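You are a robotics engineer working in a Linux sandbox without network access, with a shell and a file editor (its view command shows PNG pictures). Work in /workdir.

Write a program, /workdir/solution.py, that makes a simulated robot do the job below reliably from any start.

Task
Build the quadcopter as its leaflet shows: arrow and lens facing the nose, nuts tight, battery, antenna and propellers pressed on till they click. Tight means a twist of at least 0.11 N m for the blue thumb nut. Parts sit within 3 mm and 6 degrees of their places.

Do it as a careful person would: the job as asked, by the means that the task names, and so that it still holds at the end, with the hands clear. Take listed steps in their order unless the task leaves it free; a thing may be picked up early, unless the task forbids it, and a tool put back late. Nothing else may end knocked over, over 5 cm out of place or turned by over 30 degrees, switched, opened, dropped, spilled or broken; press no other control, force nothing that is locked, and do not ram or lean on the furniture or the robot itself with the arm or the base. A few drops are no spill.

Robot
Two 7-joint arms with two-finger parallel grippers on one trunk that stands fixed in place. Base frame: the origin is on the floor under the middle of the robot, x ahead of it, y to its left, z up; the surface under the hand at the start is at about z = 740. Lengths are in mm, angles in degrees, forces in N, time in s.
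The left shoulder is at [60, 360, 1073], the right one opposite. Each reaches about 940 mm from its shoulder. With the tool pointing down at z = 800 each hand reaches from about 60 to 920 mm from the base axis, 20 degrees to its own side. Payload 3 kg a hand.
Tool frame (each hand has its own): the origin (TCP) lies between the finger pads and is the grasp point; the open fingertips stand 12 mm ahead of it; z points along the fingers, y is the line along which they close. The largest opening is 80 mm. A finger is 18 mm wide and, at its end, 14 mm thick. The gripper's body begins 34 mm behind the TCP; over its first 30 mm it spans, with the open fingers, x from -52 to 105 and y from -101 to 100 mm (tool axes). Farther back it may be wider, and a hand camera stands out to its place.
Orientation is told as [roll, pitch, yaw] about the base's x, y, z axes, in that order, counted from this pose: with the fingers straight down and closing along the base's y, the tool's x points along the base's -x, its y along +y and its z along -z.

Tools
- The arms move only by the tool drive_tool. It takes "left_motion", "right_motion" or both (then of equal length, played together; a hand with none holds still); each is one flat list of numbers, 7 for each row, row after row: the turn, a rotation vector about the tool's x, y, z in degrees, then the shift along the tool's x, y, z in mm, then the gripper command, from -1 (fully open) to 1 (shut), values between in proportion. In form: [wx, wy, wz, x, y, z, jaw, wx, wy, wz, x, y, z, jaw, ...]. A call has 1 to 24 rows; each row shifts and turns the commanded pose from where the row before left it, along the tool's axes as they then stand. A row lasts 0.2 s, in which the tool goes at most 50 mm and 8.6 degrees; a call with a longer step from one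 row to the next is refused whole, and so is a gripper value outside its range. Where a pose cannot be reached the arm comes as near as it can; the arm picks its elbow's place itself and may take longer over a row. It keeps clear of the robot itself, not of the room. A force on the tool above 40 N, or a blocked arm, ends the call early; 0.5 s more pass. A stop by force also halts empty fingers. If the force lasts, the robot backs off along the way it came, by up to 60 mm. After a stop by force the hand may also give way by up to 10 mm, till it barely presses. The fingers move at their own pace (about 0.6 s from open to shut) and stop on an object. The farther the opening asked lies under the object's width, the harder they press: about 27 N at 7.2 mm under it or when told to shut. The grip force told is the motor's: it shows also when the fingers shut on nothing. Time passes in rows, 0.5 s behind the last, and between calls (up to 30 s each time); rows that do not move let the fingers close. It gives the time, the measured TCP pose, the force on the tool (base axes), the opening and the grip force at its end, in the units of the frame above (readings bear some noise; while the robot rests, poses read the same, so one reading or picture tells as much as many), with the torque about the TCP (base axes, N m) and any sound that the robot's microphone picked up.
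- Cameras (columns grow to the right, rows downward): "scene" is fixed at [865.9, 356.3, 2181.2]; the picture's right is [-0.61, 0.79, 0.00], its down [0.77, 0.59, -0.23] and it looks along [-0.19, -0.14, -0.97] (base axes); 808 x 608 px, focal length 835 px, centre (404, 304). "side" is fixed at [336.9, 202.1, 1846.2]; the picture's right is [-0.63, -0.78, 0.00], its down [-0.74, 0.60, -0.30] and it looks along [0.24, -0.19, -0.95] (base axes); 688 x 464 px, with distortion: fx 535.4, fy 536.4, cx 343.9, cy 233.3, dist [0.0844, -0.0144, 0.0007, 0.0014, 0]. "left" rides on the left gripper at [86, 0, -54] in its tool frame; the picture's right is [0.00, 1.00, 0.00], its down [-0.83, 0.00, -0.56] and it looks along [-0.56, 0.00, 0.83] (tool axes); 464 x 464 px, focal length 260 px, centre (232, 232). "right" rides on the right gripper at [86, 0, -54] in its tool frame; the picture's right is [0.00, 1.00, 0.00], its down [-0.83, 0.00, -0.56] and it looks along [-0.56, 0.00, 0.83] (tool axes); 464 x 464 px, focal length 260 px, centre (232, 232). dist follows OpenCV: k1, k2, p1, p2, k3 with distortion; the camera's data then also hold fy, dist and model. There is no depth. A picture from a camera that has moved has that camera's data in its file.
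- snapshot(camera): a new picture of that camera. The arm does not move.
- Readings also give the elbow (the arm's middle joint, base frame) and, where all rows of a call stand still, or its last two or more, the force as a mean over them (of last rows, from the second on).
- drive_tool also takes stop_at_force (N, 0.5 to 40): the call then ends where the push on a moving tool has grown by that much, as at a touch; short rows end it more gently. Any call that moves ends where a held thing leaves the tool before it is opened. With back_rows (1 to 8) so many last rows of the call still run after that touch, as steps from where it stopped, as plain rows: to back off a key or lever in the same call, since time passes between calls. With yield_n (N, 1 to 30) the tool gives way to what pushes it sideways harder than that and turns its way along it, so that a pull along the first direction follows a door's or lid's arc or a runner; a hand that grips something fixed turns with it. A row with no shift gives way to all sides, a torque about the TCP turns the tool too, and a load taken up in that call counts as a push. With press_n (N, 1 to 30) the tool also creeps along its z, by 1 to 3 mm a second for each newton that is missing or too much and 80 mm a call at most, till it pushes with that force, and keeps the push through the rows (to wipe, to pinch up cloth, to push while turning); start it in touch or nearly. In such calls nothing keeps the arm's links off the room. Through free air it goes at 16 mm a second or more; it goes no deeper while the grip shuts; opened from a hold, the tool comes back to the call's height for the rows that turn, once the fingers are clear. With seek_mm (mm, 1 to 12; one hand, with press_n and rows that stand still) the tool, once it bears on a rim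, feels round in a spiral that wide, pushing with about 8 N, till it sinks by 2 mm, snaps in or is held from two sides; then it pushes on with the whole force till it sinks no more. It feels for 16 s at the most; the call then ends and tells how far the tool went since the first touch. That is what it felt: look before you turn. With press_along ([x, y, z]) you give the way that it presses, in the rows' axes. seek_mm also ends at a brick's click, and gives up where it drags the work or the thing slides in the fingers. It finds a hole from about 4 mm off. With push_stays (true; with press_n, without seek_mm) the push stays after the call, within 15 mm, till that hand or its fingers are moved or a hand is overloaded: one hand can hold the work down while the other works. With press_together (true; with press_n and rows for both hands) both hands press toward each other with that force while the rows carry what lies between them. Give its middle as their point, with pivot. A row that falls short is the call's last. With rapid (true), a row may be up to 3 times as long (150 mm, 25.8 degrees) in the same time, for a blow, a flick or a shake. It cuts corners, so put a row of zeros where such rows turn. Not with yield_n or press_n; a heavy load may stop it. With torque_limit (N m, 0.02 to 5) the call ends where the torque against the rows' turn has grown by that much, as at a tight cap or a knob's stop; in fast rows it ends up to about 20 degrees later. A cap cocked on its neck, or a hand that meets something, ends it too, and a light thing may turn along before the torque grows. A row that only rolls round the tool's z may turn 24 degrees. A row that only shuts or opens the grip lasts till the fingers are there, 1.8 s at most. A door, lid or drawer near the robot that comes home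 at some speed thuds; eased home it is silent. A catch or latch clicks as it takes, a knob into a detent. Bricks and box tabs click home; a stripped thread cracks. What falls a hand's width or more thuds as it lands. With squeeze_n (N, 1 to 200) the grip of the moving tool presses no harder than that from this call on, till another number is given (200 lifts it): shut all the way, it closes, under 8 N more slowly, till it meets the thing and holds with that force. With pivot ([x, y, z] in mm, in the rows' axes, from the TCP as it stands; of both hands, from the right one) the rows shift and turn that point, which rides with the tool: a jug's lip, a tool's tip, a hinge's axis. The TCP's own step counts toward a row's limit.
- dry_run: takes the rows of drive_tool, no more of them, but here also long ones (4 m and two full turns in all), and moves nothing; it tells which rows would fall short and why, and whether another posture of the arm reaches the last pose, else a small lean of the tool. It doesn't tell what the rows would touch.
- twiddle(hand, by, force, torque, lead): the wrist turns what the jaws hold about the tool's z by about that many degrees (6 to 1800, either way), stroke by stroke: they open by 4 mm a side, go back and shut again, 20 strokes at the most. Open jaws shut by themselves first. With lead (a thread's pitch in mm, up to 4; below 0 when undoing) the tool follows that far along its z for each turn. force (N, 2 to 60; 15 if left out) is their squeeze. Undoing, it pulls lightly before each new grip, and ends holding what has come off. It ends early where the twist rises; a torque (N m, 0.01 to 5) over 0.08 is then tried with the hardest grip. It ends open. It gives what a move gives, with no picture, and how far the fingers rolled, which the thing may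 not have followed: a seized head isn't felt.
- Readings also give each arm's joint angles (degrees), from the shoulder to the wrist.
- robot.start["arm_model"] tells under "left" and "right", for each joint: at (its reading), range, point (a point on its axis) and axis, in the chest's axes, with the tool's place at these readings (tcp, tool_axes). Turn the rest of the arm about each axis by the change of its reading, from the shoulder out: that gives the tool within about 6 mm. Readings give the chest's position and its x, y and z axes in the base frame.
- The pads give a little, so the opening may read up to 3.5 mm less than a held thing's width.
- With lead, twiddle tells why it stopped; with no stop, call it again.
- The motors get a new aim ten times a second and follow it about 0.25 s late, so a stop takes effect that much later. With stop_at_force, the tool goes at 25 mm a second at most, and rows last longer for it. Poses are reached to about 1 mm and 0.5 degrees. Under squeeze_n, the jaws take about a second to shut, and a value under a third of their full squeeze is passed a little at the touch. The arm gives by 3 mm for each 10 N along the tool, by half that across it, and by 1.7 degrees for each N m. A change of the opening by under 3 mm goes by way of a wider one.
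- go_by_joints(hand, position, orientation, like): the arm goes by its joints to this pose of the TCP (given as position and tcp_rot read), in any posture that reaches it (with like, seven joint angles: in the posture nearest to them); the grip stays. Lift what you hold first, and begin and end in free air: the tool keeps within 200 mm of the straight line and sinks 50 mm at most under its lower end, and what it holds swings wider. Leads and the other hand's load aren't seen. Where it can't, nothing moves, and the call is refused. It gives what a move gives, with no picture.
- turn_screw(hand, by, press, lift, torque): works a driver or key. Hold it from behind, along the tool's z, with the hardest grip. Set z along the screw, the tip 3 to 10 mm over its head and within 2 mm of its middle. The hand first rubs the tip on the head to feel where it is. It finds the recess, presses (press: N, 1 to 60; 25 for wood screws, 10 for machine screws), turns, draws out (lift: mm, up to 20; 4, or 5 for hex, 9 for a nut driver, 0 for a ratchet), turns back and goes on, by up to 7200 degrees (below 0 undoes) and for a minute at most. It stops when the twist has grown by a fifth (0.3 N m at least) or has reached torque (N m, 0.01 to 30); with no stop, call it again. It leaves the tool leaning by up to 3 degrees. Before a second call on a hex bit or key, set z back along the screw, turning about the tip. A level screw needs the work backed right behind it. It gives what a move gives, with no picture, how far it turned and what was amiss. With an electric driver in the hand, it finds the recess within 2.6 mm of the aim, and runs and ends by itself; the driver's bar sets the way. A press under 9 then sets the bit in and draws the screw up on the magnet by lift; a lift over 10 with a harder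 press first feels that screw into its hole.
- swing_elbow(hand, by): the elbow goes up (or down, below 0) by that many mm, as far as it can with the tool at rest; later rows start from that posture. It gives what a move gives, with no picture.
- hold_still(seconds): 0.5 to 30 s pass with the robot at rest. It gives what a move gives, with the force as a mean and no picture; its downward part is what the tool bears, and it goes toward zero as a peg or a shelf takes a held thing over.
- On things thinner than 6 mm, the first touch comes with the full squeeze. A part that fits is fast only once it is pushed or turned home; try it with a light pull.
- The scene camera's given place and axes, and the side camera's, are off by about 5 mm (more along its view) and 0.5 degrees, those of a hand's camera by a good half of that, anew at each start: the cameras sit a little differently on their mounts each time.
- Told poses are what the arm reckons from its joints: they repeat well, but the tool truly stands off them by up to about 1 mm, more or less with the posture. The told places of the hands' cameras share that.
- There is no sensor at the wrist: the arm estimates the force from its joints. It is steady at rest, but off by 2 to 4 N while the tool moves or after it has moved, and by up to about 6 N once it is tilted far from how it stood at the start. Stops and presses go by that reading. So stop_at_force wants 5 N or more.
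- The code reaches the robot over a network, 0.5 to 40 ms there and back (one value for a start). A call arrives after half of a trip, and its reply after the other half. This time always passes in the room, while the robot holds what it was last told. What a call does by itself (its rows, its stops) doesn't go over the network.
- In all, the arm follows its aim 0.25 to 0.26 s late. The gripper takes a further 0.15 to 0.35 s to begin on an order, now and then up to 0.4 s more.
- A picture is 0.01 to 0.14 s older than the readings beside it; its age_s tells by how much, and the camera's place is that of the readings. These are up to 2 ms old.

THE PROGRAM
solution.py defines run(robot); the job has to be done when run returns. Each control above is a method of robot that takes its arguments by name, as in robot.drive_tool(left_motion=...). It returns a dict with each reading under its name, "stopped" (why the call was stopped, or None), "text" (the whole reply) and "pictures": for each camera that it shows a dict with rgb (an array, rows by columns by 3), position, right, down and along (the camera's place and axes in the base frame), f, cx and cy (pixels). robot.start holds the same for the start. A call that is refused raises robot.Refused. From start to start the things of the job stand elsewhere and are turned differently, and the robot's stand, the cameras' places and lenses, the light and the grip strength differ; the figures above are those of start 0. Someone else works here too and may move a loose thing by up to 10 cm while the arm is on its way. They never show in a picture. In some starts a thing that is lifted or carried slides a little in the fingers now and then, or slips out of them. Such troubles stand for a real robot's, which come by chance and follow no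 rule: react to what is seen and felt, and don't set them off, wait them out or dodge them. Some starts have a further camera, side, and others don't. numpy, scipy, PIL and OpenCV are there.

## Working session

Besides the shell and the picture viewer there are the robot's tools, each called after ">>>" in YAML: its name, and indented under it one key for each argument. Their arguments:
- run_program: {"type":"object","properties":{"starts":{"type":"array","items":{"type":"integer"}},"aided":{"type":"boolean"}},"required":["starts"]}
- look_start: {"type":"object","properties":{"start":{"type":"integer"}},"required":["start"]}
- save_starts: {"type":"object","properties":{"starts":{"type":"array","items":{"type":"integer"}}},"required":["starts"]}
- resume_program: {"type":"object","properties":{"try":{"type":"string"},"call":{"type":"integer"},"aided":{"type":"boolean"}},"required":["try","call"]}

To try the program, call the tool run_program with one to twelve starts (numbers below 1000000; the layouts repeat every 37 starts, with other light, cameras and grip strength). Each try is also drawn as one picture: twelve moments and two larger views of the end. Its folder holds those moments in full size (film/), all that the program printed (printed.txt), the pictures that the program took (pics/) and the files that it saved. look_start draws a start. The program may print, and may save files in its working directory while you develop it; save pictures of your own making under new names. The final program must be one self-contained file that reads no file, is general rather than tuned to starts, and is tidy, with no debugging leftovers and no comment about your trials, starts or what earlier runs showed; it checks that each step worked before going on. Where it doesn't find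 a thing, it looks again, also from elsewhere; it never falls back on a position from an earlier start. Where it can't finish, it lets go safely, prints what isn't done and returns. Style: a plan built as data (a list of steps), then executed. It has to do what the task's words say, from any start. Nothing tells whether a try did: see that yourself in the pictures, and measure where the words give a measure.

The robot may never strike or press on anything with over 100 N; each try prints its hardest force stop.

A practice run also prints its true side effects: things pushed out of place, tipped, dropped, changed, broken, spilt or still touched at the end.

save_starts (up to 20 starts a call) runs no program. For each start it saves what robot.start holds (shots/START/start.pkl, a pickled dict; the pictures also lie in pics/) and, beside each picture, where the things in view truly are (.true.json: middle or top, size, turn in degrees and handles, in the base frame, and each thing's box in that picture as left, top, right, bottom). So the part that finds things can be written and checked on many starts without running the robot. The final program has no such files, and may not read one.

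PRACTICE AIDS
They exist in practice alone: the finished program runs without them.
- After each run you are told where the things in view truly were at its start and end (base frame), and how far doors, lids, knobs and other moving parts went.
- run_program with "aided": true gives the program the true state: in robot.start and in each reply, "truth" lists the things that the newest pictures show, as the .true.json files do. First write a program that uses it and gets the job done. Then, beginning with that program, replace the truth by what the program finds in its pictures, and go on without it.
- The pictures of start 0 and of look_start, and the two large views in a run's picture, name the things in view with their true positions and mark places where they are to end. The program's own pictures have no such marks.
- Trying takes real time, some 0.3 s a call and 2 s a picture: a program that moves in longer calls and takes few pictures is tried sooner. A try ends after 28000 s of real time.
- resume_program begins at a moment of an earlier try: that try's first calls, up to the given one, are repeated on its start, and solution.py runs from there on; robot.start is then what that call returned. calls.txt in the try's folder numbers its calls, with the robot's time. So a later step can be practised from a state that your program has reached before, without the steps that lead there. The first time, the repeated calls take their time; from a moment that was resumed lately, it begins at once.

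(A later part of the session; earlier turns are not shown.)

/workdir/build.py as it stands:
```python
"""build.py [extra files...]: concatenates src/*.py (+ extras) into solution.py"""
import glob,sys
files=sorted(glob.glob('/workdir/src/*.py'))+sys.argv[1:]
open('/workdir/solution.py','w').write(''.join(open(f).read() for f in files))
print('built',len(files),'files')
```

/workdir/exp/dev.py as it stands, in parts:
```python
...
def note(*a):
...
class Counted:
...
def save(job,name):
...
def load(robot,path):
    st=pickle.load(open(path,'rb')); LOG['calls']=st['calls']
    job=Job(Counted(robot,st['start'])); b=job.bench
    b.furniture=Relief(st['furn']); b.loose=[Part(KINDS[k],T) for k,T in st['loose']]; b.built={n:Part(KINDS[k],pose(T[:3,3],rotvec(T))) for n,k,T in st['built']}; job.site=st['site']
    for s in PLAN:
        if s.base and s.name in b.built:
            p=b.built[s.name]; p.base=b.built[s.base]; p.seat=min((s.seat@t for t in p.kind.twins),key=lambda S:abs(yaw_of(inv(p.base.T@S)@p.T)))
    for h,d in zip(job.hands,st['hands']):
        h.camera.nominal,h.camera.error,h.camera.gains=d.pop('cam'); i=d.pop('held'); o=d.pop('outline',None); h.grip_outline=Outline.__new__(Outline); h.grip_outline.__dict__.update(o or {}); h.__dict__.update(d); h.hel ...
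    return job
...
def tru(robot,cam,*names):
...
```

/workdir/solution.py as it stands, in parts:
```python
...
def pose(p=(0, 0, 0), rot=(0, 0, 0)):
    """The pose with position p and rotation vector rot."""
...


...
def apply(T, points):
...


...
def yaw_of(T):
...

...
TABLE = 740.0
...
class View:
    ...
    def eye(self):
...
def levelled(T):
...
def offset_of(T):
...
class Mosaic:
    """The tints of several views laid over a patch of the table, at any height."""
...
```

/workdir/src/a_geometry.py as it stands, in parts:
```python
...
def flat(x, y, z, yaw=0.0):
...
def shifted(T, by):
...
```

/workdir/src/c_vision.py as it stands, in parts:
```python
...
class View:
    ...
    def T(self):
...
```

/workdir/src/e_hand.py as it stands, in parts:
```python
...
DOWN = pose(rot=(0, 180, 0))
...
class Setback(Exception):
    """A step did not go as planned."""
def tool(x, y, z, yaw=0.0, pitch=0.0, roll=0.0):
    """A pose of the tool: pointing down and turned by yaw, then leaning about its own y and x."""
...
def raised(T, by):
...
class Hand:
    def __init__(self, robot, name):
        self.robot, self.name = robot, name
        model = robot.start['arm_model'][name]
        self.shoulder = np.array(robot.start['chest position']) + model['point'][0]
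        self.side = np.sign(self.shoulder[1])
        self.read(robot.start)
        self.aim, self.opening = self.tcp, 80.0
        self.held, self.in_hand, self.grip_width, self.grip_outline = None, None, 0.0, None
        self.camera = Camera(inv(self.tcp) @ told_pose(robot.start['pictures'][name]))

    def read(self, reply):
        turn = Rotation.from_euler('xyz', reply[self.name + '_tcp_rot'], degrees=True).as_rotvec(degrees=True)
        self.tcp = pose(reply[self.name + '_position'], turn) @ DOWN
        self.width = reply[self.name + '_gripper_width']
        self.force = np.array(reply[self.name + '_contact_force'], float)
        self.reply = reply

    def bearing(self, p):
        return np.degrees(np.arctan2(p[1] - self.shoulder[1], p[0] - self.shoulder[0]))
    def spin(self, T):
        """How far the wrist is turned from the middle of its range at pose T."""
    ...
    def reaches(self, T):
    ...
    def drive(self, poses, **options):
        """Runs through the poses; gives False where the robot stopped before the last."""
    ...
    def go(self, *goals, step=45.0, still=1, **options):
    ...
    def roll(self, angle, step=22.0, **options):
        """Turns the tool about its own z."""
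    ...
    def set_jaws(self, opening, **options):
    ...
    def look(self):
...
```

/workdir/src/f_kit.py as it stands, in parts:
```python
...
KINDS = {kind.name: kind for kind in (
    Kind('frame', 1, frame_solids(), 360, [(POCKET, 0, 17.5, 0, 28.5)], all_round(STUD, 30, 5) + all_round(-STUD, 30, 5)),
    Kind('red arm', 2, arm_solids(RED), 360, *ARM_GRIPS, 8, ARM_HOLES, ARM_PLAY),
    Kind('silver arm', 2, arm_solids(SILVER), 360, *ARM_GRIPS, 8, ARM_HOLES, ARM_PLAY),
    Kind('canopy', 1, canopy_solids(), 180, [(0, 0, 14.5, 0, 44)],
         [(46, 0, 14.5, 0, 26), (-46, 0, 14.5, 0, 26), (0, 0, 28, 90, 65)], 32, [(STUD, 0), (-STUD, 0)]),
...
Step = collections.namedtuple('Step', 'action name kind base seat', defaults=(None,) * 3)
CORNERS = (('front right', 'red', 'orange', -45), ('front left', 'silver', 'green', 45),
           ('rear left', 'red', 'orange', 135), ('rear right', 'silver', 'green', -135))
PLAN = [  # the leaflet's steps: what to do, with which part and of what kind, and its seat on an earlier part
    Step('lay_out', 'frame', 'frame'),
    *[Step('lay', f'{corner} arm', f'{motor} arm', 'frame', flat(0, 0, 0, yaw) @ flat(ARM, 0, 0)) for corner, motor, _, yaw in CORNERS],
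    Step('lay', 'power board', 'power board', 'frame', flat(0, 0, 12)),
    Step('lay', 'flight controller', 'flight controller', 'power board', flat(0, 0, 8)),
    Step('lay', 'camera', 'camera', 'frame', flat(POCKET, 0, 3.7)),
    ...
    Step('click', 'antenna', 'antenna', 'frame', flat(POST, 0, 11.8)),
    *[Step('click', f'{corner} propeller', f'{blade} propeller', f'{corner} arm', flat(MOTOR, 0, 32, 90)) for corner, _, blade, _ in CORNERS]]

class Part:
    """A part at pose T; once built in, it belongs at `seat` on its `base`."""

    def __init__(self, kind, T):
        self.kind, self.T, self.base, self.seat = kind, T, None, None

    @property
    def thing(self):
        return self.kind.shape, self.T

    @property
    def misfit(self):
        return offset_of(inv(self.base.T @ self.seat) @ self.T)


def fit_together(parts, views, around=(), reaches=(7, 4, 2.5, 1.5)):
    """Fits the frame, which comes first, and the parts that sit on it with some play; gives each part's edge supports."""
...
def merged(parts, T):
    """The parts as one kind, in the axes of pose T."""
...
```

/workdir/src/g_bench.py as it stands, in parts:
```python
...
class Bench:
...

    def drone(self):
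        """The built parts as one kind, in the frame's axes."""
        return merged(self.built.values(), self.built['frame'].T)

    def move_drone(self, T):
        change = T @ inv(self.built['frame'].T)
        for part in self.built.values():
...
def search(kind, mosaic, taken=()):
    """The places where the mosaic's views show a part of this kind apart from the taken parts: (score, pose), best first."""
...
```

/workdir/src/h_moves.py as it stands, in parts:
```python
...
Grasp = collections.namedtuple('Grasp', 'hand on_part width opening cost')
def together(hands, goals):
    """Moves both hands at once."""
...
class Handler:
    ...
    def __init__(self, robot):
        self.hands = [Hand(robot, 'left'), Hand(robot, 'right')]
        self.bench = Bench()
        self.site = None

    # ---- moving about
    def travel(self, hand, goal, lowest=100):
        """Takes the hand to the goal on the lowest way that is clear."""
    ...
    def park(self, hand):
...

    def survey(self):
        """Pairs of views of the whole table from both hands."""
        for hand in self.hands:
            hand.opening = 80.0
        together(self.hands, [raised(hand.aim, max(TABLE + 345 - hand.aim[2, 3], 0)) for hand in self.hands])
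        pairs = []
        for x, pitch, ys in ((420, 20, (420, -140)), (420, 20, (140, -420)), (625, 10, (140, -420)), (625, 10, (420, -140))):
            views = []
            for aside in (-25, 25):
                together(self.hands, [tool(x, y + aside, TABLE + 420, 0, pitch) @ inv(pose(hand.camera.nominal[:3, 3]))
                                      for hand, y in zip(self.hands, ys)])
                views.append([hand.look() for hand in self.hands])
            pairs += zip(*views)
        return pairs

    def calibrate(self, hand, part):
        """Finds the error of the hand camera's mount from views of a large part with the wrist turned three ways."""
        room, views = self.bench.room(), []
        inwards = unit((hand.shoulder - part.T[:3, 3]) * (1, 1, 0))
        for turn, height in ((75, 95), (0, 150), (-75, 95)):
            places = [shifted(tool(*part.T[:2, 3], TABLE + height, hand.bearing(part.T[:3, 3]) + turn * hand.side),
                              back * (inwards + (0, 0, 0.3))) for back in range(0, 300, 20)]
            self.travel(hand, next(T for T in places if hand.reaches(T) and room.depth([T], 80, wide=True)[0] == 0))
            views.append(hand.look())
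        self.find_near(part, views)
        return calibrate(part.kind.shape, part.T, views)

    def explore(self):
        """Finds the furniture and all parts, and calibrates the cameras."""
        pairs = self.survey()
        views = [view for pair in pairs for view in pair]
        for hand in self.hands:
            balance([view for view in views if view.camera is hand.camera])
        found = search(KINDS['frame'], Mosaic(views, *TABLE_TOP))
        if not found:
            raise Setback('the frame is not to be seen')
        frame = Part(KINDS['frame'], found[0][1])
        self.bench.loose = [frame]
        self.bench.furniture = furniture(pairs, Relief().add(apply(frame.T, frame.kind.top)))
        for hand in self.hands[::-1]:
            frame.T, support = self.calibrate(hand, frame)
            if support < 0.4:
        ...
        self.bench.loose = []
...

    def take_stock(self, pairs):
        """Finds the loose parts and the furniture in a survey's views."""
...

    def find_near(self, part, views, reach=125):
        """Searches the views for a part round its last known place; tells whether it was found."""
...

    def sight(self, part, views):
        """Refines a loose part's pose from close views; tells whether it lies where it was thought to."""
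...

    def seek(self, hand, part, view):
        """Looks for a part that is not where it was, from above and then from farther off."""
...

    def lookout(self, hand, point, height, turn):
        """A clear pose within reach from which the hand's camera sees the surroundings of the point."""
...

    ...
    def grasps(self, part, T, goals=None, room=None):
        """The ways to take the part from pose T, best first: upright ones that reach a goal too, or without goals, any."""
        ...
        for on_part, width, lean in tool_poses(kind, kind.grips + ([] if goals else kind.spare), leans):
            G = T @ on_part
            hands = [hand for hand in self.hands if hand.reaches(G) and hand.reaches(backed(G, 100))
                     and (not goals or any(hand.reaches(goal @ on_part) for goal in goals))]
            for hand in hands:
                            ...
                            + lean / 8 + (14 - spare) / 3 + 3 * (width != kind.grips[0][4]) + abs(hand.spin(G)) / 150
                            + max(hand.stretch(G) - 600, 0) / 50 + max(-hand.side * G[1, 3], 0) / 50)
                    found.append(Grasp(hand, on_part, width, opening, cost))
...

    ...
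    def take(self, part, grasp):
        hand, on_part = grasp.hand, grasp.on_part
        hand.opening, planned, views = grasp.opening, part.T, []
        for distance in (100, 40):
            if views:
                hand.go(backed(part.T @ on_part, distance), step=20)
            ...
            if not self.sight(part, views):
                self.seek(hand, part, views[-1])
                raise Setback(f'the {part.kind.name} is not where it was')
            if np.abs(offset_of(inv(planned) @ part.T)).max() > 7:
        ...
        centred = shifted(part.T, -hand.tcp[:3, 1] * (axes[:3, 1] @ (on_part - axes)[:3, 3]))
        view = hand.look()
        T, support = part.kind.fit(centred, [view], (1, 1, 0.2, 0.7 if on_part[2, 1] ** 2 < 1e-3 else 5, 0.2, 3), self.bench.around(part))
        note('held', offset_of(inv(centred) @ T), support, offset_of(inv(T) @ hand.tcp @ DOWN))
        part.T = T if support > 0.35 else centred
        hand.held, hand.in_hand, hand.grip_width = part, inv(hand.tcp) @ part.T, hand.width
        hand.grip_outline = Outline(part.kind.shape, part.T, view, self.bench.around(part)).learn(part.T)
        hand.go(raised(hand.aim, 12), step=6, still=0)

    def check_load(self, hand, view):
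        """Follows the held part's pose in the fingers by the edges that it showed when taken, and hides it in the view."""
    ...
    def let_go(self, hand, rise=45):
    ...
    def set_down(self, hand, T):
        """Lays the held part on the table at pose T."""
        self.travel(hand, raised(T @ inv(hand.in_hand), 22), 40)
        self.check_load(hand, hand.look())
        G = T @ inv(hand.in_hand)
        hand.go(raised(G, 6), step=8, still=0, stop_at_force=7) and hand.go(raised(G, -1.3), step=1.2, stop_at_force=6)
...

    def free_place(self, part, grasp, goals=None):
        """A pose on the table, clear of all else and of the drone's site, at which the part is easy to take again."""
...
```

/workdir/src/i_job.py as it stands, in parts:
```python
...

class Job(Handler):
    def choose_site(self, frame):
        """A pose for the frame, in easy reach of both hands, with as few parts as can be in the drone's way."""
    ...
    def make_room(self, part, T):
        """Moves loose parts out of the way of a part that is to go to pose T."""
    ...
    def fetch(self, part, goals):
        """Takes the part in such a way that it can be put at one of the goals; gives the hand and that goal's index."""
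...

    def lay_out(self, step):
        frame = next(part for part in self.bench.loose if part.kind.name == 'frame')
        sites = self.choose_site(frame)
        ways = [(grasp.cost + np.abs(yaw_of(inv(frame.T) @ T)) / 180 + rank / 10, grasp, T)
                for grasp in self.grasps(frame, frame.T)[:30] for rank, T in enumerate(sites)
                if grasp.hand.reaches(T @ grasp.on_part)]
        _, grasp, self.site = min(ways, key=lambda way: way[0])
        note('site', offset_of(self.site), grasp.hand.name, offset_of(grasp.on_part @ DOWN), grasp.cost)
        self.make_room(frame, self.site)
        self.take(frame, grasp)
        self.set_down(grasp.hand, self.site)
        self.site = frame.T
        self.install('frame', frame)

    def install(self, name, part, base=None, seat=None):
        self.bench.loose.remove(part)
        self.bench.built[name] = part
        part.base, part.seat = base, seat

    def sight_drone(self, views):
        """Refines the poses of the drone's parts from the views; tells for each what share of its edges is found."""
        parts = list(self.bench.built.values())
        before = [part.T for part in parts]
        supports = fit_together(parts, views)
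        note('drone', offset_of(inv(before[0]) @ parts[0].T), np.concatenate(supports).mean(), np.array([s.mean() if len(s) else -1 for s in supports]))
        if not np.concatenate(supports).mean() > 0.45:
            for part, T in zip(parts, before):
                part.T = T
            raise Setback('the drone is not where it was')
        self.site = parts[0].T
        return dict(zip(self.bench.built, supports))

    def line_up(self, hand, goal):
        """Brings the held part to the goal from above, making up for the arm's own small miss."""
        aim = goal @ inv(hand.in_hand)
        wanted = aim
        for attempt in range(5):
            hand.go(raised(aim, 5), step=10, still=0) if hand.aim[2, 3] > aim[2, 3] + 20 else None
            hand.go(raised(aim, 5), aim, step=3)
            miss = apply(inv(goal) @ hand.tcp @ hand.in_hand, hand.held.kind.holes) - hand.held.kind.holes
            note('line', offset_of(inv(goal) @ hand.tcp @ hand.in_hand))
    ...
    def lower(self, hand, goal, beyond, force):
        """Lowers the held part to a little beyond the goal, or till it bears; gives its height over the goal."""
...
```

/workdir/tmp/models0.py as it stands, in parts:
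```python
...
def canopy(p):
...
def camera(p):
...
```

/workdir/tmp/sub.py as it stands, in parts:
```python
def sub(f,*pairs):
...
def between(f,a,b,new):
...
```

View /workdir/runs/024_start0/film.png

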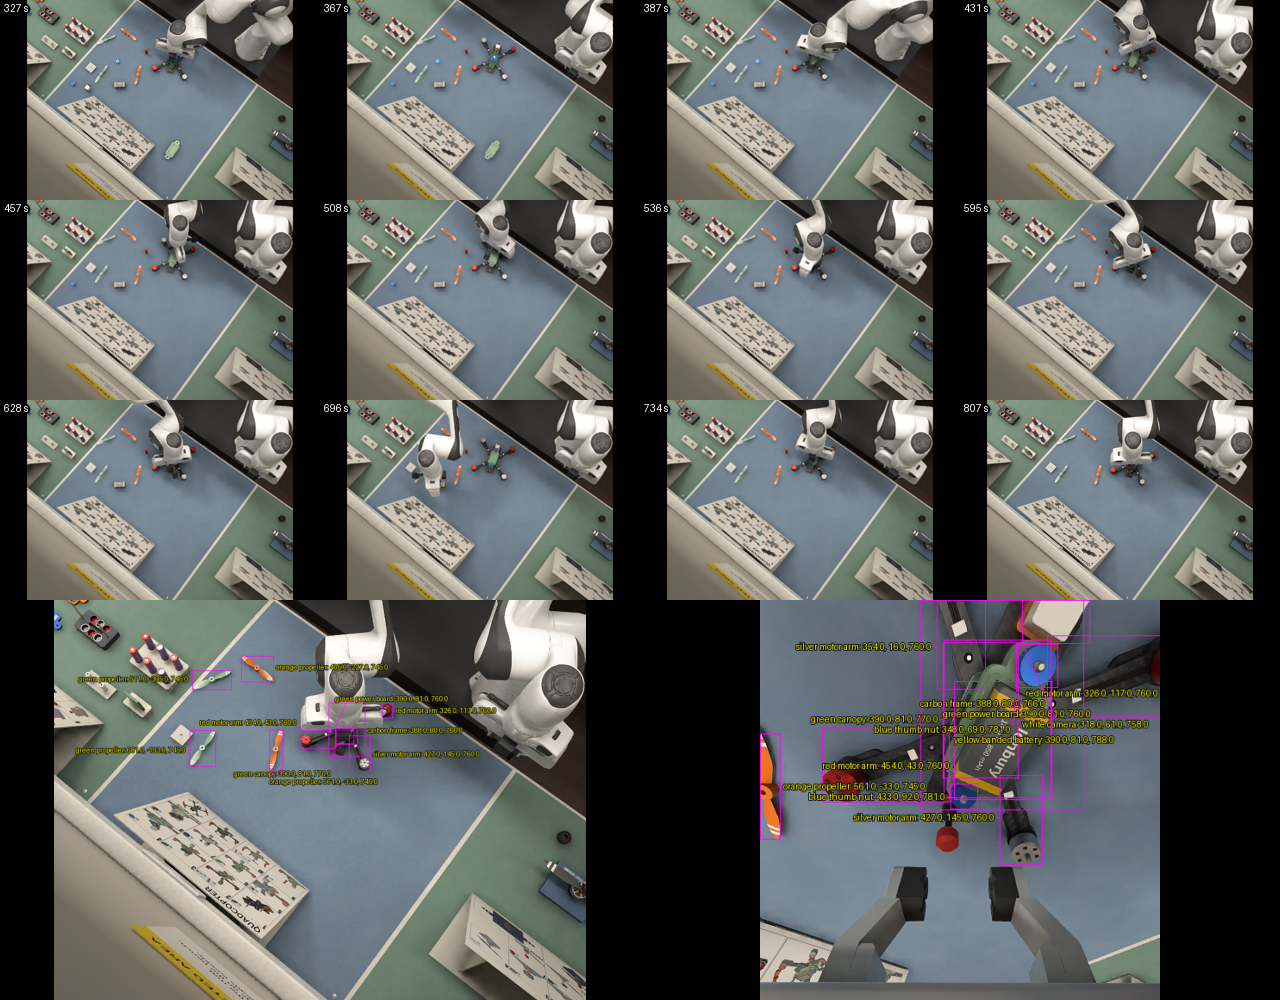

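```bash
cd /workdir && for r in 019 020 021 022; do echo == $r; cut -c1-200 runs/${r}_start0/log.txt | tail -42; done; cat exp/e6.py
```

```text
== 019
[454 0s] 26.80
[471 604s] open [ 0.03 0.04 0.13 0.13 0.07 0.16 0.08 -0.01 0.06 0.11 0. 0.14 0.06 0.15] 0.08 26.60 0.10 [-1. 1.8 -0.8] [([369.0, 66.0, 766.0], -73.0), ([370.0, 66.0, 772.0], -72.0), ([329.0, 53.0, 780
[488 618s] shut [0.16 0.09 0.23 0.17 0.12 0.13 0.26 0.04 0.3 0.16 0.25 0.08 0.2 0.22] 0.17 17.80 26.90 [-1.7 1.2 -1.4] [([368.0, 66.0, 766.0], -73.0), ([370.0, 66.0, 772.0], -73.0), ([328.0, 54.0, 780
[506 633s] shut200 [0.16 0.2 0.13 0.18 0.1 0.35 0.06 0.13 0.09 0.08 0.06 0.16 0.05 0.22] 0.14 17.40 27.20 [-1.5 0.1 1.3] [([369.0, 63.0, 766.0], -76.0), ([370.0, 64.0, 772.0], -76.0), ([328.0, 53.0, 7
[508 663s] fingers rolled: 194.0 | strokes: 4 | stopped: the twist at the wrist rose to the torque asked for [-0.2, -0.11, 0.09] [([369.0, 64.0, 766.0], -77.0), ([371.0, 65.0, 772.0], -77.0), ([328.0,
[510 676s] fingers rolled: 2.0 | strokes: 2 | stopped: the twist at the wrist rose to the torque asked for [-0.21, -0.11, -0.01] [([369.0, 64.0, 766.0], -77.0), ([371.0, 65.0, 772.0], -77.0), ([328.0,
== 020
[454 0s] free sector -81.68
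== 021
[454 0s] free sector -81.68
[469 602s] z-1.3 [0.26 0.23 0.19 0.32 0.29 0.23 0.05 0.08 0.14 0.06] 0.18 17.80 27.00 [-0.3 0.8 -2.3] [ -0.15 -0.29 17.58 -0.09 -0.24 155.08] [([368.0, 66.0, 766.0], -73.0), ([370.0, 67.0, 772.0], -73
[484 614s] z-1.3 [0.08 0.14 0.23 0.11 0.14 0.27 0.17 0.18 0.1 0.07] 0.15 17.80 26.60 [-0.6 3.6 -1.9] [ -0.48 0.25 17.98 -0.39 -0.32 154.98] [([368.0, 66.0, 766.0], -73.0), ([369.0, 66.0, 772.0], -73.0
[495 624s] z-3 [0.11 0.21 0.08 0.13 0.14 0.24] 0.15 17.80 27.40 [-1.8 0.2 3. ] [ 0.06 0.27 17.18 -0.19 -0.67 170.98] [([368.0, 66.0, 766.0], -73.0), ([370.0, 66.0, 772.0], -73.0), ([328.0, 53.0, 780.0
[506 633s] z-3 [0.11 0.03 0.15 0.11 0.21 0.19] 0.13 17.80 26.90 [-2.9 -0.9 3.2] [ -0.41 0.44 17.08 -0.31 -0.36 171.08] [([368.0, 66.0, 766.0], -73.0), ([369.0, 66.0, 772.0], -73.0), ([328.0, 53.0, 780
[517 643s] z-5.5 [0.18 0.18 0.05 0.18 0.09 0.04] 0.12 17.40 26.60 [ 0.1 -1.1 8.3] [ -0.74 0.14 17.18 -0.01 -0.38 171.38] [([367.0, 66.0, 766.0], -72.0), ([369.0, 67.0, 772.0], -72.0), ([327.0, 53.0, 7
[528 653s] z-5.5 [0.16 0.15 0.2 0.13 0.27 0.19] 0.18 17.80 26.90 [ 0.5 -4.2 7.8] [ -0.88 0.62 16.99 -0.02 -0.53 171.08] [([368.0, 66.0, 766.0], -72.0), ([369.0, 66.0, 772.0], -72.0), ([328.0, 53.0, 78
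== 022
[454 0s] free sector -84.68
[458 599s] lim0.4 17.40 [-3.1 0.7 0.4] [-0.14, -0.2, 0.07] [ 0.06 -0.36 18.07 0. -0.49 150.08] None
[459 599s] [([368.0, 66.0, 766.0], -73.0), ([369.0, 66.0, 772.0], -73.0), ([328.0, 54.0, 780.0], -172.0)]
[463 608s] lim0.3 17.80 [-1.5 1.3 -0.1] [-0.26, -0.19, 0.15] [ 0.11 0.46 18.78 -0.13 -0.45 149.88] None
[464 608s] [([371.0, 62.0, 766.0], -77.0), ([372.0, 62.0, 772.0], -76.0), ([330.0, 53.0, 780.0], 179.0)]
[468 616s] lim0.25 17.80 [-2.5 1.4 -0.6] [-0.26, -0.14, 0.15] [ 0.15 -0.08 19.27 0.63 0.68 -140.42] stopped in row 4 (right hand): the torque grew by the amount asked; the commanded pose is now the me
[469 616s] [([368.0, 63.0, 766.0], -77.0), ([370.0, 63.0, 772.0], -77.0), ([328.0, 53.0, 780.0], 179.0)]
[473 622s] lim0.2 17.80 [-1.6 -0.5 -2.1] [-0.1, -0.16, -0.11] [ 0. -0.56 18.67 0.13 0.5 -146.42] stopped in row 5 (right hand): the torque grew by the amount asked; the commanded pose is now the measu
[474 622s] [([368.0, 63.0, 766.0], -77.0), ([370.0, 63.0, 772.0], -77.0), ([327.0, 53.0, 780.0], 176.0)]
[478 628s] lim0.16 17.80 [-1.1 0.2 0. ] [-0.16, -0.14, 0.03] [ -0.17 0.23 18.68 0.5 0.69 -124.52] stopped in row 3 (right hand): the torque grew by the amount asked; the commanded pose is now the meas
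[479 628s] [([369.0, 63.0, 766.0], -76.0), ([370.0, 63.0, 772.0], -76.0), ([328.0, 53.0, 780.0], 178.0)]
[482 632s] grip 17.40 [-2.7 1. 0.2] [-0.28, -0.19, -0.09] [ 0.75 0.15 19.97 -0.34 -0.59 179.98] None
[483 633s] push 1.5 17.40 [-5.1 -1.5 3.7] [-0.22, -0.15, -0.04] [ 0.72 0.05 19.87 -0.5 -0.59 179.98] None
[484 634s] push 3.0 17.40 [-3.7 -1.3 6.7] [-0.28, -0.18, 0.03] [ 0.69 -0.04 19.87 -0.34 -0.59 179.98] None
[485 635s] push 4.5 17.40 [-3.9 -2. 8.9] [-0.26, -0.13, 0.08] [ 0.66 -0.14 19.87 -0.34 -0.59 179.88] None
[486 636s] push 6.0 17.40 [-5.7 -4.2 15.1] [-0.25, -0.14, 0.15] [ 0.53 -0.2 19.57 -0.18 -0.43 179.88] None
[487 637s] push 7.5 17.40 [-4.7 -4.8 16. ] [-0.09, -0.24, 0.2] [ 0.21 -0.2 18.17 -0.18 -0.43 179.98] None
[488 638s] push 9.0 17.40 [-3.8 -5.5 16.4] [-0.06, 0.01, 0.19] [ -0.35 -0.65 17.18 -0.18 -0.43 179.98] None
[489 638s] push 10.5 17.40 [-3.1 -4.9 20.2] [-0.14, 0.11, 0.22] [ -0.38 -0.74 17.08 -0.03 -0.43 179.98] None
[490 639s] push 12.0 17.40 [-2.4 -5.2 20.7] [-0.08, 0.08, 0.18] [ -0.41 -0.84 16.98 -0.03 -0.43 179.98] None
def run(robot):
    job=load(robot,'/workdir/runs/018_start0/state_454.pkl')
    hand=job.hands[1]; robot=hand.robot; frame=job.bench.built['frame'].T; goal=frame@flat(STUD,0,34.9,-3); nut=hand.held
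    base=hand.aim.copy(); s0=hand.spin(base)
    def at(spin,z=0): return raised(base@flat(0,0,0,s0-spin),z)
    def tr(): return [(t[1],t[2]) for t in tru(robot,'right','nut','frame','canopy') if t[1][0]<500]
    def to(a,z):
        s=hand.spin(hand.aim); n=int(abs(a-s)/20)+1
        hand.drive([at(s+(a-s)*i/n,0.5) for i in range(n+1)]+[at(a,z)]*2)
    def say(w): note(w,hand.width,hand.force,hand.reply['right_wrist_torque'],offset_of(inv(goal)@hand.tcp@DOWN),hand.reply['stopped'])
    a=hand.spin(goal@DOWN); a=min((wrap(a),wrap(a+180)),key=abs); note('free sector',a)
    for lim in (0.4,0.3,0.25,0.2,0.16):
        hand.set_jaws(25); to(a+60,-0.5); hand.set_jaws(0)
        hand.drive([at(a+60-6*i,-0.5) for i in range(1,16)],torque_limit=lim); say(f'lim{lim}'); note(tr())
        hand.aim=hand.tcp
    hand.set_jaws(22); to(a,1.0); hand.set_jaws(0); say('grip')
    for z in range(1,9):
        hand.drive([at(a,1-1.5*z)]*2); say(f'push {1.5*z}')
        if hand.force[2]>30: break
```

```bash
cd /workdir
cat > exp/e7.py <<'E'
def run(robot):
    job=load(robot,'/workdir/runs/024_start0/state_435.pkl')
    hand=job.hands[1]; robot=hand.robot; nut=job.bench.built['rear nut']
    def tr(): return [(t[1],t[2]) for t in tru(robot,'right','nut','frame') if t[1][0]<500]
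    yaw = hand.bearing(nut.T[:3, 3]) - 45 * hand.side + 130
    grip = tool(*nut.T[:2, 3], nut.T[2, 3] + 18.6, yaw)
    hand.opening=27; hand.go(raised(grip,25)); hand.go(grip,step=4); grip=shifted(grip,(grip-hand.tcp)[:3,3]); hand.go(grip)
    note(tr())
    for shut,lims in ((0,(0.06,0.08,0.10,0.12,0.14,0.16,0.18)),(1,(0.18,0.2,0.22,0.24,0.26,0.28,0.30,0.32))):
        for lim in lims:
            res=[]
            for start in (130,40,-50):
                hand.set_jaws(27); hand.go(grip@flat(0,0,0,130-start))
                if shut: hand.set_jaws(0)
                y0=hand.spin(hand.tcp); hand.roll(88,step=4.1,torque_limit=lim); res.append((round(y0-hand.spin(hand.tcp)),bool(hand.reply['stopped'])))
            note(shut,lim,res,tr() if shut else '')
E
python build.py exp/dev.py exp/e7.py
```

```text
built 11 files
```

>>> resume_program:
  try: "024_start0"
  call: 435
  aided: true

```text
start 0: the program ran to its end; ended at 1127 s after 181 calls; force stops 0; side effects: qd nut0 is still touched; picture: runs/025_start0/film.png
truly, at the start (base frame, mm): carbon frame middle [550.0, 80.0, 766.0], turned -85.0 degrees; red motor arm middle [882.0, 426.0, 760.0], turned -61.0 degrees; silver motor arm middle [611.0, 459.0, 760.0], turned -99.0 degrees; red motor arm middle [519.0, 437.0, 760.0], turned -63.0 degrees; silver motor arm middle [664.0, 279.0, 760.0], turned -180.0 degrees; green power board middle [562.0, 209.0, 748.0], turned 96.0 degrees; blue flight controller middle [753.0, 209.0, 744.0], turned -144.0 degrees; white camera middle [782.0, -195.0, 754.0], turned -84.0 degrees; green canopy middle [767.0, 361.0, 750.0], turned 92.0 degrees; orange propeller middle [561.0, -33.0, 745.0], turned 114.0 degrees; green propeller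 middle [681.0, -193.0, 745.0], turned 96.0 degrees; orange propeller middle [405.0, -227.0, 745.0], turned -2.0 degrees; green propeller middle [511.0, -305.0, 745.0], turned -115.0 degrees; blue thumb nut middle [817.0, -276.0, 746.0], turned 93.0 degrees; blue thumb nut middle [571.0, -169.0, 746.0], turned -147.0 degrees; yellow banded battery middle [668.0, -71.0, 753.0], turned 40.0 degrees
truly, at the end (base frame, mm): carbon frame middle [366.0, 75.0, 766.0], turned -81.0 degrees; red motor arm middle [429.0, 32.0, 760.0], turned -35.0 degrees; silver motor arm middle [411.0, 135.0, 760.0], turned 55.0 degrees; red motor arm middle [308.0, 118.0, 760.0], turned 145.0 degrees; silver motor arm middle [325.0, 14.0, 760.0], turned -124.0 degrees; green power board middle [368.0, 75.0, 760.0], turned -82.0 degrees; white camera middle [295.0, 64.0, 758.0], turned -81.0 degrees; green canopy middle [368.0, 75.0, 770.0], turned -82.0 degrees; orange propeller middle [561.0, -33.0, 745.0], turned 114.0 degrees; green propeller middle [681.0, -193.0, 745.0], turned 96.0 degrees; orange propeller middle [405.0, -227.0, 745.0], turned -2.0 degrees; green propeller middle [511.0, -305.0, 745.0], turned -115.0 degrees; blue thumb nut middle [412.0, 82.0, 781.0], turned 9.0 degrees; blue thumb nut middle [325.0, 69.0, 781.0], turned 171.0 degrees; yellow banded battery middle [668.0, -71.0, 753.0], turned 40.0 degrees; red tipped antenna middle [431.0, -76.0, 769.0], turned -100.0 degrees
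```

```bash
cd /workdir && cut -c1-260 runs/025_start0/log.txt
```

```text
[439 700s] [([369.0, 66.0, 766.0], -70.0), ([412.0, 81.0, 781.0], 38.0), ([330.0, 52.0, 781.0], -177.0)]
[448 714s] 0 0.06 [(6, True), (4, True), (10, True)] 
[458 738s] 0 0.08 [(53, True), (88, False), (30, True)] 
[468 763s] 0 0.10 [(6, True), (88, False), (77, True)] 
[478 793s] 0 0.12 [(88, False), (10, True), (88, False)] 
[488 822s] 0 0.14 [(88, False), (88, False), (88, False)] 
[498 853s] 0 0.16 [(88, False), (88, False), (88, False)] 
[508 882s] 0 0.18 [(88, False), (88, False), (88, False)] 
[522 906s] 1 0.18 [(1, True), (2, True), (3, True)] [([369.0, 66.0, 766.0], -70.0), ([413.0, 82.0, 781.0], 38.0), ([330.0, 52.0, 781.0], -177.0)]
[535 933s] 1 0.20 [(88, False), (10, True), (1, True)] [([369.0, 67.0, 766.0], -70.0), ([412.0, 82.0, 781.0], 36.0), ([329.0, 53.0, 781.0], -177.0)]
[548 960s] 1 0.22 [(2, True), (80, True), (2, True)] [([367.0, 67.0, 766.0], -73.0), ([411.0, 80.0, 781.0], 32.0), ([327.0, 54.0, 781.0], -180.0)]
[561 992s] 1 0.24 [(88, False), (88, False), (12, True)] [([367.0, 72.0, 766.0], -78.0), ([412.0, 82.0, 781.0], 23.0), ([326.0, 63.0, 781.0], 175.0)]
[575 1016s] 1 0.26 [(6, True), (12, True), (2, True)] [([367.0, 72.0, 766.0], -78.0), ([412.0, 82.0, 781.0], 23.0), ([326.0, 63.0, 781.0], 175.0)]
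[588 1053s] 1 0.28 [(64, True), (88, False), (88, False)] [([365.0, 75.0, 766.0], -80.0), ([410.0, 83.0, 781.0], 16.0), ([323.0, 68.0, 781.0], 173.0)]
[602 1090s] 1 0.30 [(71, True), (24, True), (88, False)] [([366.0, 75.0, 766.0], -81.0), ([411.0, 82.0, 781.0], 12.0), ([324.0, 68.0, 781.0], 172.0)]
[616 1127s] 1 0.32 [(71, True), (88, False), (31, True)] [([366.0, 75.0, 766.0], -81.0), ([412.0, 82.0, 781.0], 9.0), ([325.0, 69.0, 781.0], 171.0)]
```

```bash
cd /workdir
cat > tmp/ed.py <<'E'
exec(open('tmp/sub.py').read())
sub('src/f_kit.py',"    Step('lay_out', 'frame', 'frame'),","    Step('explore', 'bench'),\n    Step('lay_out', 'frame', 'frame'),",
 "for corner, _, blade, _ in CORNERS]]","for corner, _, blade, _ in CORNERS],\n    Step('inspect', 'quadcopter')]",
 '''"""A part at pose T; once built in, it belongs at `seat` on its `base`."""''','''"""A part at pose T, with the tool's poses on it that have failed; once built in, it belongs at `seat` on its `base`."""''',
 "self.kind, self.T, self.base, self.seat = kind, T, None, None","self.kind, self.T, self.failed, self.base, self.seat = kind, T, [], None, None")
sub('src/e_hand.py',"        self.reply = reply\n","        self.reply = reply\n        self.heard += [line for line in reply.get('text', '').splitlines() if line.startswith('heard')]\n",
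 "        self.read(robot.start)\n","        self.heard = []\n        self.read(robot.start)\n")
sub('src/g_bench.py',"    def drone(self):\n        \"\"\"The built parts as one kind, in the frame's axes.\"\"\"\n        return merged(self.built.values(), self.built['frame'].T)\n\n",
 "    def drone(self):\n        \"\"\"The built parts as one.\"\"\"\n        T = self.built['frame'].T\n        return Part(merged(self.built.values(), T), T)\n\n")
between('src/h_moves.py',"    def survey(self):","    def calibrate(",'''    def look(self, hand):
        view = hand.look()
        if hand.held:
            self.check_load(hand, view)
        return view

    def survey(self):
        """Pairs of views of the whole table from both hands, from other places each time."""
        ahead, aside = ((0, 0), (30, 70), (-30, -70))[self.surveys % 3]
        self.surveys += 1
        for hand in self.hands:
            hand.opening = 80.0
            if hand.tcp[2, 3] < TABLE + 200:
                self.park(hand)
        together(self.hands, [raised(hand.aim, max(TABLE + 345 - hand.aim[2, 3], 0)) for hand in self.hands])
        pairs = []
        for x, pitch, ys in ((420, 20, (420, -140)), (420, 20, (140, -420)), (625, 10, (140, -420)), (625, 10, (420, -140))):
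            views = []
            for half in (-25, 25):
                together(self.hands, [tool(x - abs(ahead), y + aside + half, TABLE + 420, 0, pitch) @ inv(pose(hand.camera.nominal[:3, 3]))
                                      for hand, y in zip(self.hands, ys)])
                views.append([hand.look() for hand in self.hands])
            pairs += zip(*views)
        return pairs

''')
sub('src/h_moves.py',"        ahead, aside = ((0, 0), (30, 70), (-30, -70))[self.surveys % 3]","        back, aside = ((0, 0), (30, 70), (15, -70))[self.surveys % 3]","x - abs(ahead)","x - back",
 "        self.site = None\n","        self.site, self.surveys = None, 0\n","    def explore(self):","    def explore(self, step):")
between('src/h_moves.py',"    def find_near(","    def sight(",'''    def find_near(self, part, views, taken=(), reach=125):
        """Searches the views for a part round its last known place, apart from the taken parts; tells whether it was found."""
        found = search(part.kind, Mosaic(views, part.T[:2, 3] - reach, part.T[:2, 3] + reach), taken)
        note('near', part.kind.name, [(round(score, 2), T[:2, 3].round()) for score, T in found[:3]])
        if found and found[0][0] > 0.42:
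            part.T = min((found[0][1] @ twin for twin in part.kind.twins), key=lambda T: abs(yaw_of(inv(part.T) @ T)))
            return True
        return False

''')
between('src/h_moves.py',"    def seek(","    def lookout(",'''    def seek(self, hand, part, taken=()):
        """Looks for a part that is not where it was, from above and then from other sides; tells whether it was found."""
        views = []
        for height, turn in ((190, 0), (230, 60), (230, -60)):
            self.travel(hand, self.lookout(hand, part.T[:3, 3], height, turn))
            views.append(self.look(hand))
            if self.find_near(part, views, taken):
                return True
        return False

    def seek_loose(self, hand, part):
        """Finds a loose part again, or else strikes it off, so that the whole table is searched."""
        taken = [other for other in self.bench.parts(part) if other.kind is part.kind or other not in self.bench.loose]
        if not self.seek(hand, part, taken):
            self.bench.loose.remove(part)

    def loose_part(self, kind, near):
        """The loose part of this kind that lies nearest to a pose."""
        if not any(part.kind is kind for part in self.bench.loose):
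            self.take_stock(self.survey())
        parts = [part for part in self.bench.loose if part.kind is kind]
        if not parts:
            raise Setback(f'no {kind.name} is to be seen')
        return min(parts, key=lambda part: np.linalg.norm((part.T - near)[:2, 3]) + 100 * len(part.failed))

''')
sub('src/h_moves.py','''                self.seek(hand, part, views[-1])
                raise''','''                self.seek_loose(hand, part)
                raise''','''        view = hand.look()
        if not self.sight(part, [view]):
            self.seek(hand, part, view)
''','''        if not self.sight(part, [hand.look()]):
            self.seek_loose(hand, part)
''',"        self.check_load(hand, hand.look())\n        G = T","        self.look(hand)\n        G = T",
"        hand.opening, planned, views = grasp.opening, part.T, []\n","        hand.opening, planned, views = grasp.opening, part.T, []\n        part.failed.append(on_part)\n",
"        hand.go(raised(hand.aim, 12), step=6, still=0)\n","        part.failed.pop()\n        hand.go(raised(hand.aim, 12), step=6, still=0)\n",
"            G = T @ on_part\n            hands =","            G = T @ on_part\n            doubt = sum(np.abs(offset_of(inv(other) @ on_part)).max() < 12 for other in part.failed)\n            hands =",
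"+ max(-hand.side * G[1, 3], 0) / 50)","+ max(-hand.side * G[1, 3], 0) / 50 + 3 * doubt)",
'''    def free_place(self, part, grasp, goals=None):''','''    def free_place(self, part, grasp, goals=None):''')
open('src/h_moves.py','a').write('''
    def free_hands(self):
        """After a setback, lays down what a hand still holds, or looks for what has slipped out of it."""
        for hand in self.hands:
            part = hand.held
            if part:
                hand.set_jaws(0)
                part.T = levelled(hand.tcp @ hand.in_hand)
                if hand.width > hand.grip_width - 4:
                    self.set_down(hand, self.free_place(part, Grasp(hand, inv(hand.in_hand), hand.grip_width, 0, 0)))
                else:
                    hand.held, hand.opening = None, 50
                    self.seek_loose(hand, part)
''')
between('src/i_job.py',"    def lay_out(self, step):",None,'''    def lay_out(self, step):
        """Moves the frame to where both hands can work all round it."""
        frame = self.loose_part(KINDS[step.kind], np.eye(4))
        sites = self.choose_site(frame)
        ways = [(grasp.cost + np.abs(yaw_of(inv(frame.T) @ T)) / 180 + rank / 10, grasp, T)
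                for grasp in self.grasps(frame, frame.T)[:30] for rank, T in enumerate(sites)
                if grasp.hand.reaches(T @ grasp.on_part)]
        if not ways:
            raise Setback('the frame is out of reach')
        _, grasp, self.site = min(ways, key=lambda way: way[0])
        note('site', offset_of(self.site), grasp.hand.name, offset_of(grasp.on_part @ DOWN), grasp.cost)
        self.make_room(frame, self.site)
        self.take(frame, grasp)
        self.set_down(grasp.hand, self.site)
        self.site = frame.T
        self.bench.loose.remove(frame)
        self.bench.built[step.name] = frame

    # ---- watching the drone

    def sight_drone(self, views):
        """Refines the poses of the drone's parts from the views; gives the supports of their edges, or None if it has moved."""
        parts = list(self.bench.built.values())
        before = [part.T for part in parts]
        supports = fit_together(parts, views)
        note('drone', offset_of(inv(before[0]) @ parts[0].T), np.concatenate(supports).mean(), np.array([s.mean() if len(s) else -1 for s in supports]))
        if np.concatenate([[0], *supports]).mean() > 0.45:
            self.site = parts[0].T
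            return dict(zip(self.bench.built, supports))
        for part, T in zip(parts, before):
            part.T = T
        return None

    def view_drone(self, hand, base, place):
        """Looks at the drone with the tool at a place on one of its parts, and follows it where it has moved."""
        for _ in range(3):
            if np.abs(offset_of(inv(base.T @ place) @ hand.tcp)).max() > 3:
                self.travel(hand, base.T @ place, 40)
            view = self.look(hand)
            supports = self.sight_drone([view])
            if supports:
                return view, supports
            drone = self.bench.drone()
            if self.seek(hand, drone):
                self.bench.move_drone(drone.T)
        raise Setback('the drone is not to be found')

    # ---- putting parts on

    def line_up(self, hand, goal):
        """Brings the held part to the goal from above, making up for the arm's own small miss."""
        aim = wanted = goal @ inv(hand.in_hand)
        for attempt in range(5):
            hand.go(raised(aim, 5), aim, step=3)
            miss = apply(inv(goal) @ hand.tcp @ hand.in_hand, hand.held.kind.holes) - hand.held.kind.holes
            note('line', offset_of(inv(goal) @ hand.tcp @ hand.in_hand))
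            if np.linalg.norm(miss[:, :2], axis=1).max() < 0.3 + 0.05 * attempt:
                break
            aim = aim @ pose(*np.split(offset_of(inv(hand.tcp) @ wanted) * (1 if attempt == 0 else 0.7), 2))

    def lower(self, hand, goal, force):
        """Lowers the held part to a little beyond the goal, or till it bears."""
        start, total = hand.aim, (hand.tcp @ hand.in_hand - goal)[2, 3] + 2
        depths = np.r_[np.arange(1, min(7, total)), np.arange(7, total - 5, 3), np.arange(max(total - 5, 7), total), total]
        hand.drive([raised(start, -depth) for depth in (*depths, total)], stop_at_force=force)
        note('lower', offset_of(inv(goal) @ hand.tcp @ hand.in_hand), hand.force, bool(hand.reply['stopped']), hand.heard)

    def insert(self, step, short, force):
        """Fetches the step's part and lowers it till it is at most `short` over its seat; gives the hand and the seat."""
        kind, base = KINDS[step.kind], self.bench.built[step.base]
        part = self.loose_part(kind, base.T @ step.seat)
        self.make_room(part, base.T @ step.seat)
        hand, index = self.fetch(part, [base.T @ step.seat @ twin for twin in kind.twins])
        seat = step.seat @ kind.twins[index]
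        for aside in ((0, 0), (0, 0), (0.8, 0), (-0.8, 0), (0, 0.8), (0, -0.8)):
            first, _ = self.view_drone(hand, base, raised(seat, kind.entry + 38) @ inv(hand.in_hand))
            hand.go(raised(base.T @ seat, kind.entry + 5) @ inv(hand.in_hand), step=8)
            if not self.sight_drone([first, self.look(hand)]):
                continue
            goal, hand.heard = base.T @ seat, []
            self.line_up(hand, goal @ pose((*aside, kind.entry + 2.5)))
            self.lower(hand, goal, force)
            self.look(hand)
            if (part.T - goal)[2, 3] < short:
                return hand, seat
            hand.go(raised(hand.aim, (goal - part.T)[2, 3] + kind.entry + 8), step=5)
        part.failed.append(inv(hand.in_hand))
        raise Setback(f'the {step.name} does not go on')

    def leave(self, hand, step, seat):
        """Lets go of the part at its seat, and checks that it sits there."""
        part, base = self.let_go(hand), self.bench.built[step.base]
        part.T, part.base, part.seat = base.T @ seat, base, seat
        self.bench.loose.remove(part)
        self.bench.built[step.name] = part
        for turn in (0, -60 * np.sign(hand.spin(hand.aim))):
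            support = self.view_drone(hand, base, inv(base.T) @ hand.aim @ flat(0, 0, 0, -turn))[1][step.name]
            note('RESULT', step.name, part.misfit, support.mean(), len(support))
            if sits(part, support):
                return
        self.bench.loose.append(self.bench.built.pop(step.name))
        raise Setback(f'the {step.name} does not sit right')

    def lay(self, step):
        hand, seat = self.insert(step, 2, 9)
        self.leave(hand, step, seat)

    def click(self, step):
        hand, seat = self.insert(step, 3.5, 9)
        for _ in range(5):
            if not snapped(hand):
                hand.go(raised(hand.aim, -1.2), step=1)
                note('press', offset_of(inv(self.bench.built[step.base].T @ seat) @ hand.tcp @ hand.in_hand), hand.force, hand.heard)
        if not snapped(hand):
            hand.go(raised(hand.aim, hand.held.kind.entry + 12), step=4)
            raise Setback(f'the {step.name} does not click')
        self.leave(hand, step, seat)

    def screw(self, step):
        """Runs a nut down to just over its seat; drawn tight alone, it would tip the canopy."""
        hand, seat = self.insert(step, 7, 6)
        left = RUN_DOWN
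        while True:
            stroke = min(left, hand.spin(hand.aim) + 140)
            hand.roll(stroke)
            left -= stroke
            if left < 1:
                break
            hand.set_jaws(27)
            hand.roll(hand.spin(hand.aim) - 140)
            hand.go(hand.aim @ pose((0, 0, stroke * PITCH / 360)), still=0)
            hand.set_jaws(0)
        hand.in_hand = inv(hand.tcp) @ self.bench.built[step.base].T @ seat
        self.leave(hand, step, seat)

    def tighten(self, step):
        """Turns a nut till the hardest grip slips on it, at about 0.15 N m.

        The fingers bear down on it, which keeps the drone from turning along; they slide down the nut once they slip."""
        nut = self.bench.built[step.name]
        hand = min(self.hands, key=lambda hand: np.linalg.norm((hand.tcp - nut.T)[:2, 3]))
        for _ in range(10):
            hand.opening = 27
            yaw = hand.bearing(nut.T[:3, 3]) - 45 * hand.side + 130
            self.view_drone(hand, nut, inv(nut.T) @ tool(*nut.T[:2, 3], nut.T[2, 3] + 55, yaw))
            grip = tool(*nut.T[:2, 3], nut.T[2, 3] + 20.3, yaw)
            hand.go(raised(grip, 8), step=12, still=0)
            hand.go(grip, step=3)
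            hand.go(shifted(grip, (grip - hand.tcp)[:3, 3]))
            hand.set_jaws(0)
            hand.go(raised(hand.aim, -2.2))
            gripped, height = hand.width > 15, hand.tcp[2, 3]
            note('loaded', nut.misfit, offset_of(inv(nut.T) @ hand.tcp @ DOWN), hand.force, hand.width)
            hand.roll(240, step=10)
            sunk = height - hand.tcp[2, 3] - 240 * PITCH / 360
            note('turned', sunk, offset_of(inv(nut.T) @ hand.tcp @ DOWN), hand.force, hand.heard)
            hand.set_jaws(27)
            hand.go(raised(hand.aim, 37), step=12)
            before = nut.base.T
            self.view_drone(hand, nut, inv(nut.T) @ hand.aim)
            if gripped and sunk > 0.45 and nut.misfit[2] < 0.6 and abs(yaw_of(inv(before) @ nut.base.T)) < 15:
                return
        raise Setback(f'the {step.name} does not come tight')

    def inspect(self, step):
        """Looks at the whole drone from two sides."""
        frame, hand = self.bench.built['frame'], min(self.hands, key=lambda hand: np.linalg.norm((hand.tcp - self.site)[:2, 3]))
        views = [self.view_drone(hand, frame, inv(frame.T) @ self.lookout(hand, frame.T[:3, 3], 150, turn))[0] for turn in (0, 90 * hand.side)]
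        supports = self.sight_drone(views) or {}
        amiss = [name for name, part in self.bench.built.items()
                 if part.base and len(supports.get(name, ())) > 30 and not sits(part, supports[name])]
        if amiss:
            raise Setback('not at its place: ' + ', '.join(amiss))

    # ---- running the plan

    def attempt(self, action, *arguments):
        """Runs an action with free hands, again after each setback; tells whether it worked."""
        for _ in range(7):
            try:
                self.free_hands()
                action(*arguments)
                return True
            except (Setback, self.hands[0].robot.Refused) as setback:
                print('Setback:', setback)
                note('SETBACK', setback)
        return False

    def withdraw(self):
        for hand in self.hands:
            self.park(hand)

    def execute(self, plan):
        """Runs the steps in their order; gives those that are not done."""
        left = list(plan)
        while left and self.attempt(getattr(self, left[0].action), left[0]):
            left.pop(0)
        self.attempt(self.withdraw)
        return left


def run(robot):
    left = Job(robot).execute(PLAN)
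    print('Not done: ' + ', '.join(f'{step.action} {step.name}' for step in left) if left else 'The quadcopter is built.')
''')
sub('src/i_job.py','class Job(Handler):','''PITCH, RUN_DOWN = 0.8, 2070


def snapped(hand):
    return any(word in sound for sound in hand.heard for word in ('snap', 'click'))


def sits(part, support):
    """Whether a part of the drone is seen at its seat."""
    return len(support) > 10 and support.mean() > 0.4 and np.linalg.norm(part.misfit[:3]) < 2.5


class Job(Handler):''')
open('exp/e3.py','w').write('''

class DevJob(Job):
    def attempt(self,action,*a):
        note('STEP',*([a[0].action,a[0].name] if a else ['withdraw']))
        ok=Job.attempt(self,action,*a)
        if a and a[0].action=='explore': note([(p.kind.name,p.T[:2,3].round()) for p in self.bench.loose],[offset_of(h.camera.error) for h in self.hands])
        save(self,a[0].name if a else 'end'); return ok
def run(robot):
    cfg=json.load(open('/workdir/exp/cfg.json'))
    if 'state' in cfg: job=load(robot,'/workdir/runs/'+cfg['state']); job.__class__=DevJob
    else: job=DevJob(Counted(robot,robot.start))
    try:
        plan=PLAN[cfg.get('first',0):cfg.get('last',99)+1]
        if cfg.get('nopark'):
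            for s in plan: job.attempt(getattr(job,s.action),s)
        else:
            left=job.execute(plan); print('LEFT' if left else 'DONE',[s.name for s in left][:1]); note('LEFT' if left else 'DONE',[s.name for s in left][:1])
    except Exception: note(traceback.format_exc()); print(traceback.format_exc()[-400:]); save(job,'error')
''')
sub('exp/dev.py',"    for h,d in zip(job.hands,st['hands']):","    job.surveys=1\n    for h,d in zip(job.hands,st['hands']):")
E
python tmp/ed.py; echo '{"last":0,"nopark":1}' > exp/cfg.json; python build.py exp/dev.py exp/e3.py && python -c "
import solution as s
print([(i,p.action,p.name) for i,p in enumerate(s.PLAN)])"; python -m pyflakes solution.py 2>/dev/null | head
```

```text
built 11 files
[(0, 'explore', 'bench'), (1, 'lay_out', 'frame'), (2, 'lay', 'front right arm'), (3, 'lay', 'front left arm'), (4, 'lay', 'rear left arm'), (5, 'lay', 'rear right arm'), (6, 'lay', 'power board'), (7, 'lay', 'flight controller'), (8, 'lay', 'camera'), (9, 'lay', 'canopy'), (10, 'screw', 'front nut'), (11, 'screw', 'rear nut'), (12, 'tighten', 'rear nut'), (13, 'tighten', 'front nut'), (14, 'tighten', 'rear nut'), (15, 'click', 'battery'), (16, 'click', 'antenna'), (17, 'click', 'front right propeller'), (18, 'click', 'front left propeller'), (19, 'click', 'rear left propeller'), (20, 'click', 'rear right propeller'), (21, 'inspect', 'quadcopter')]
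```

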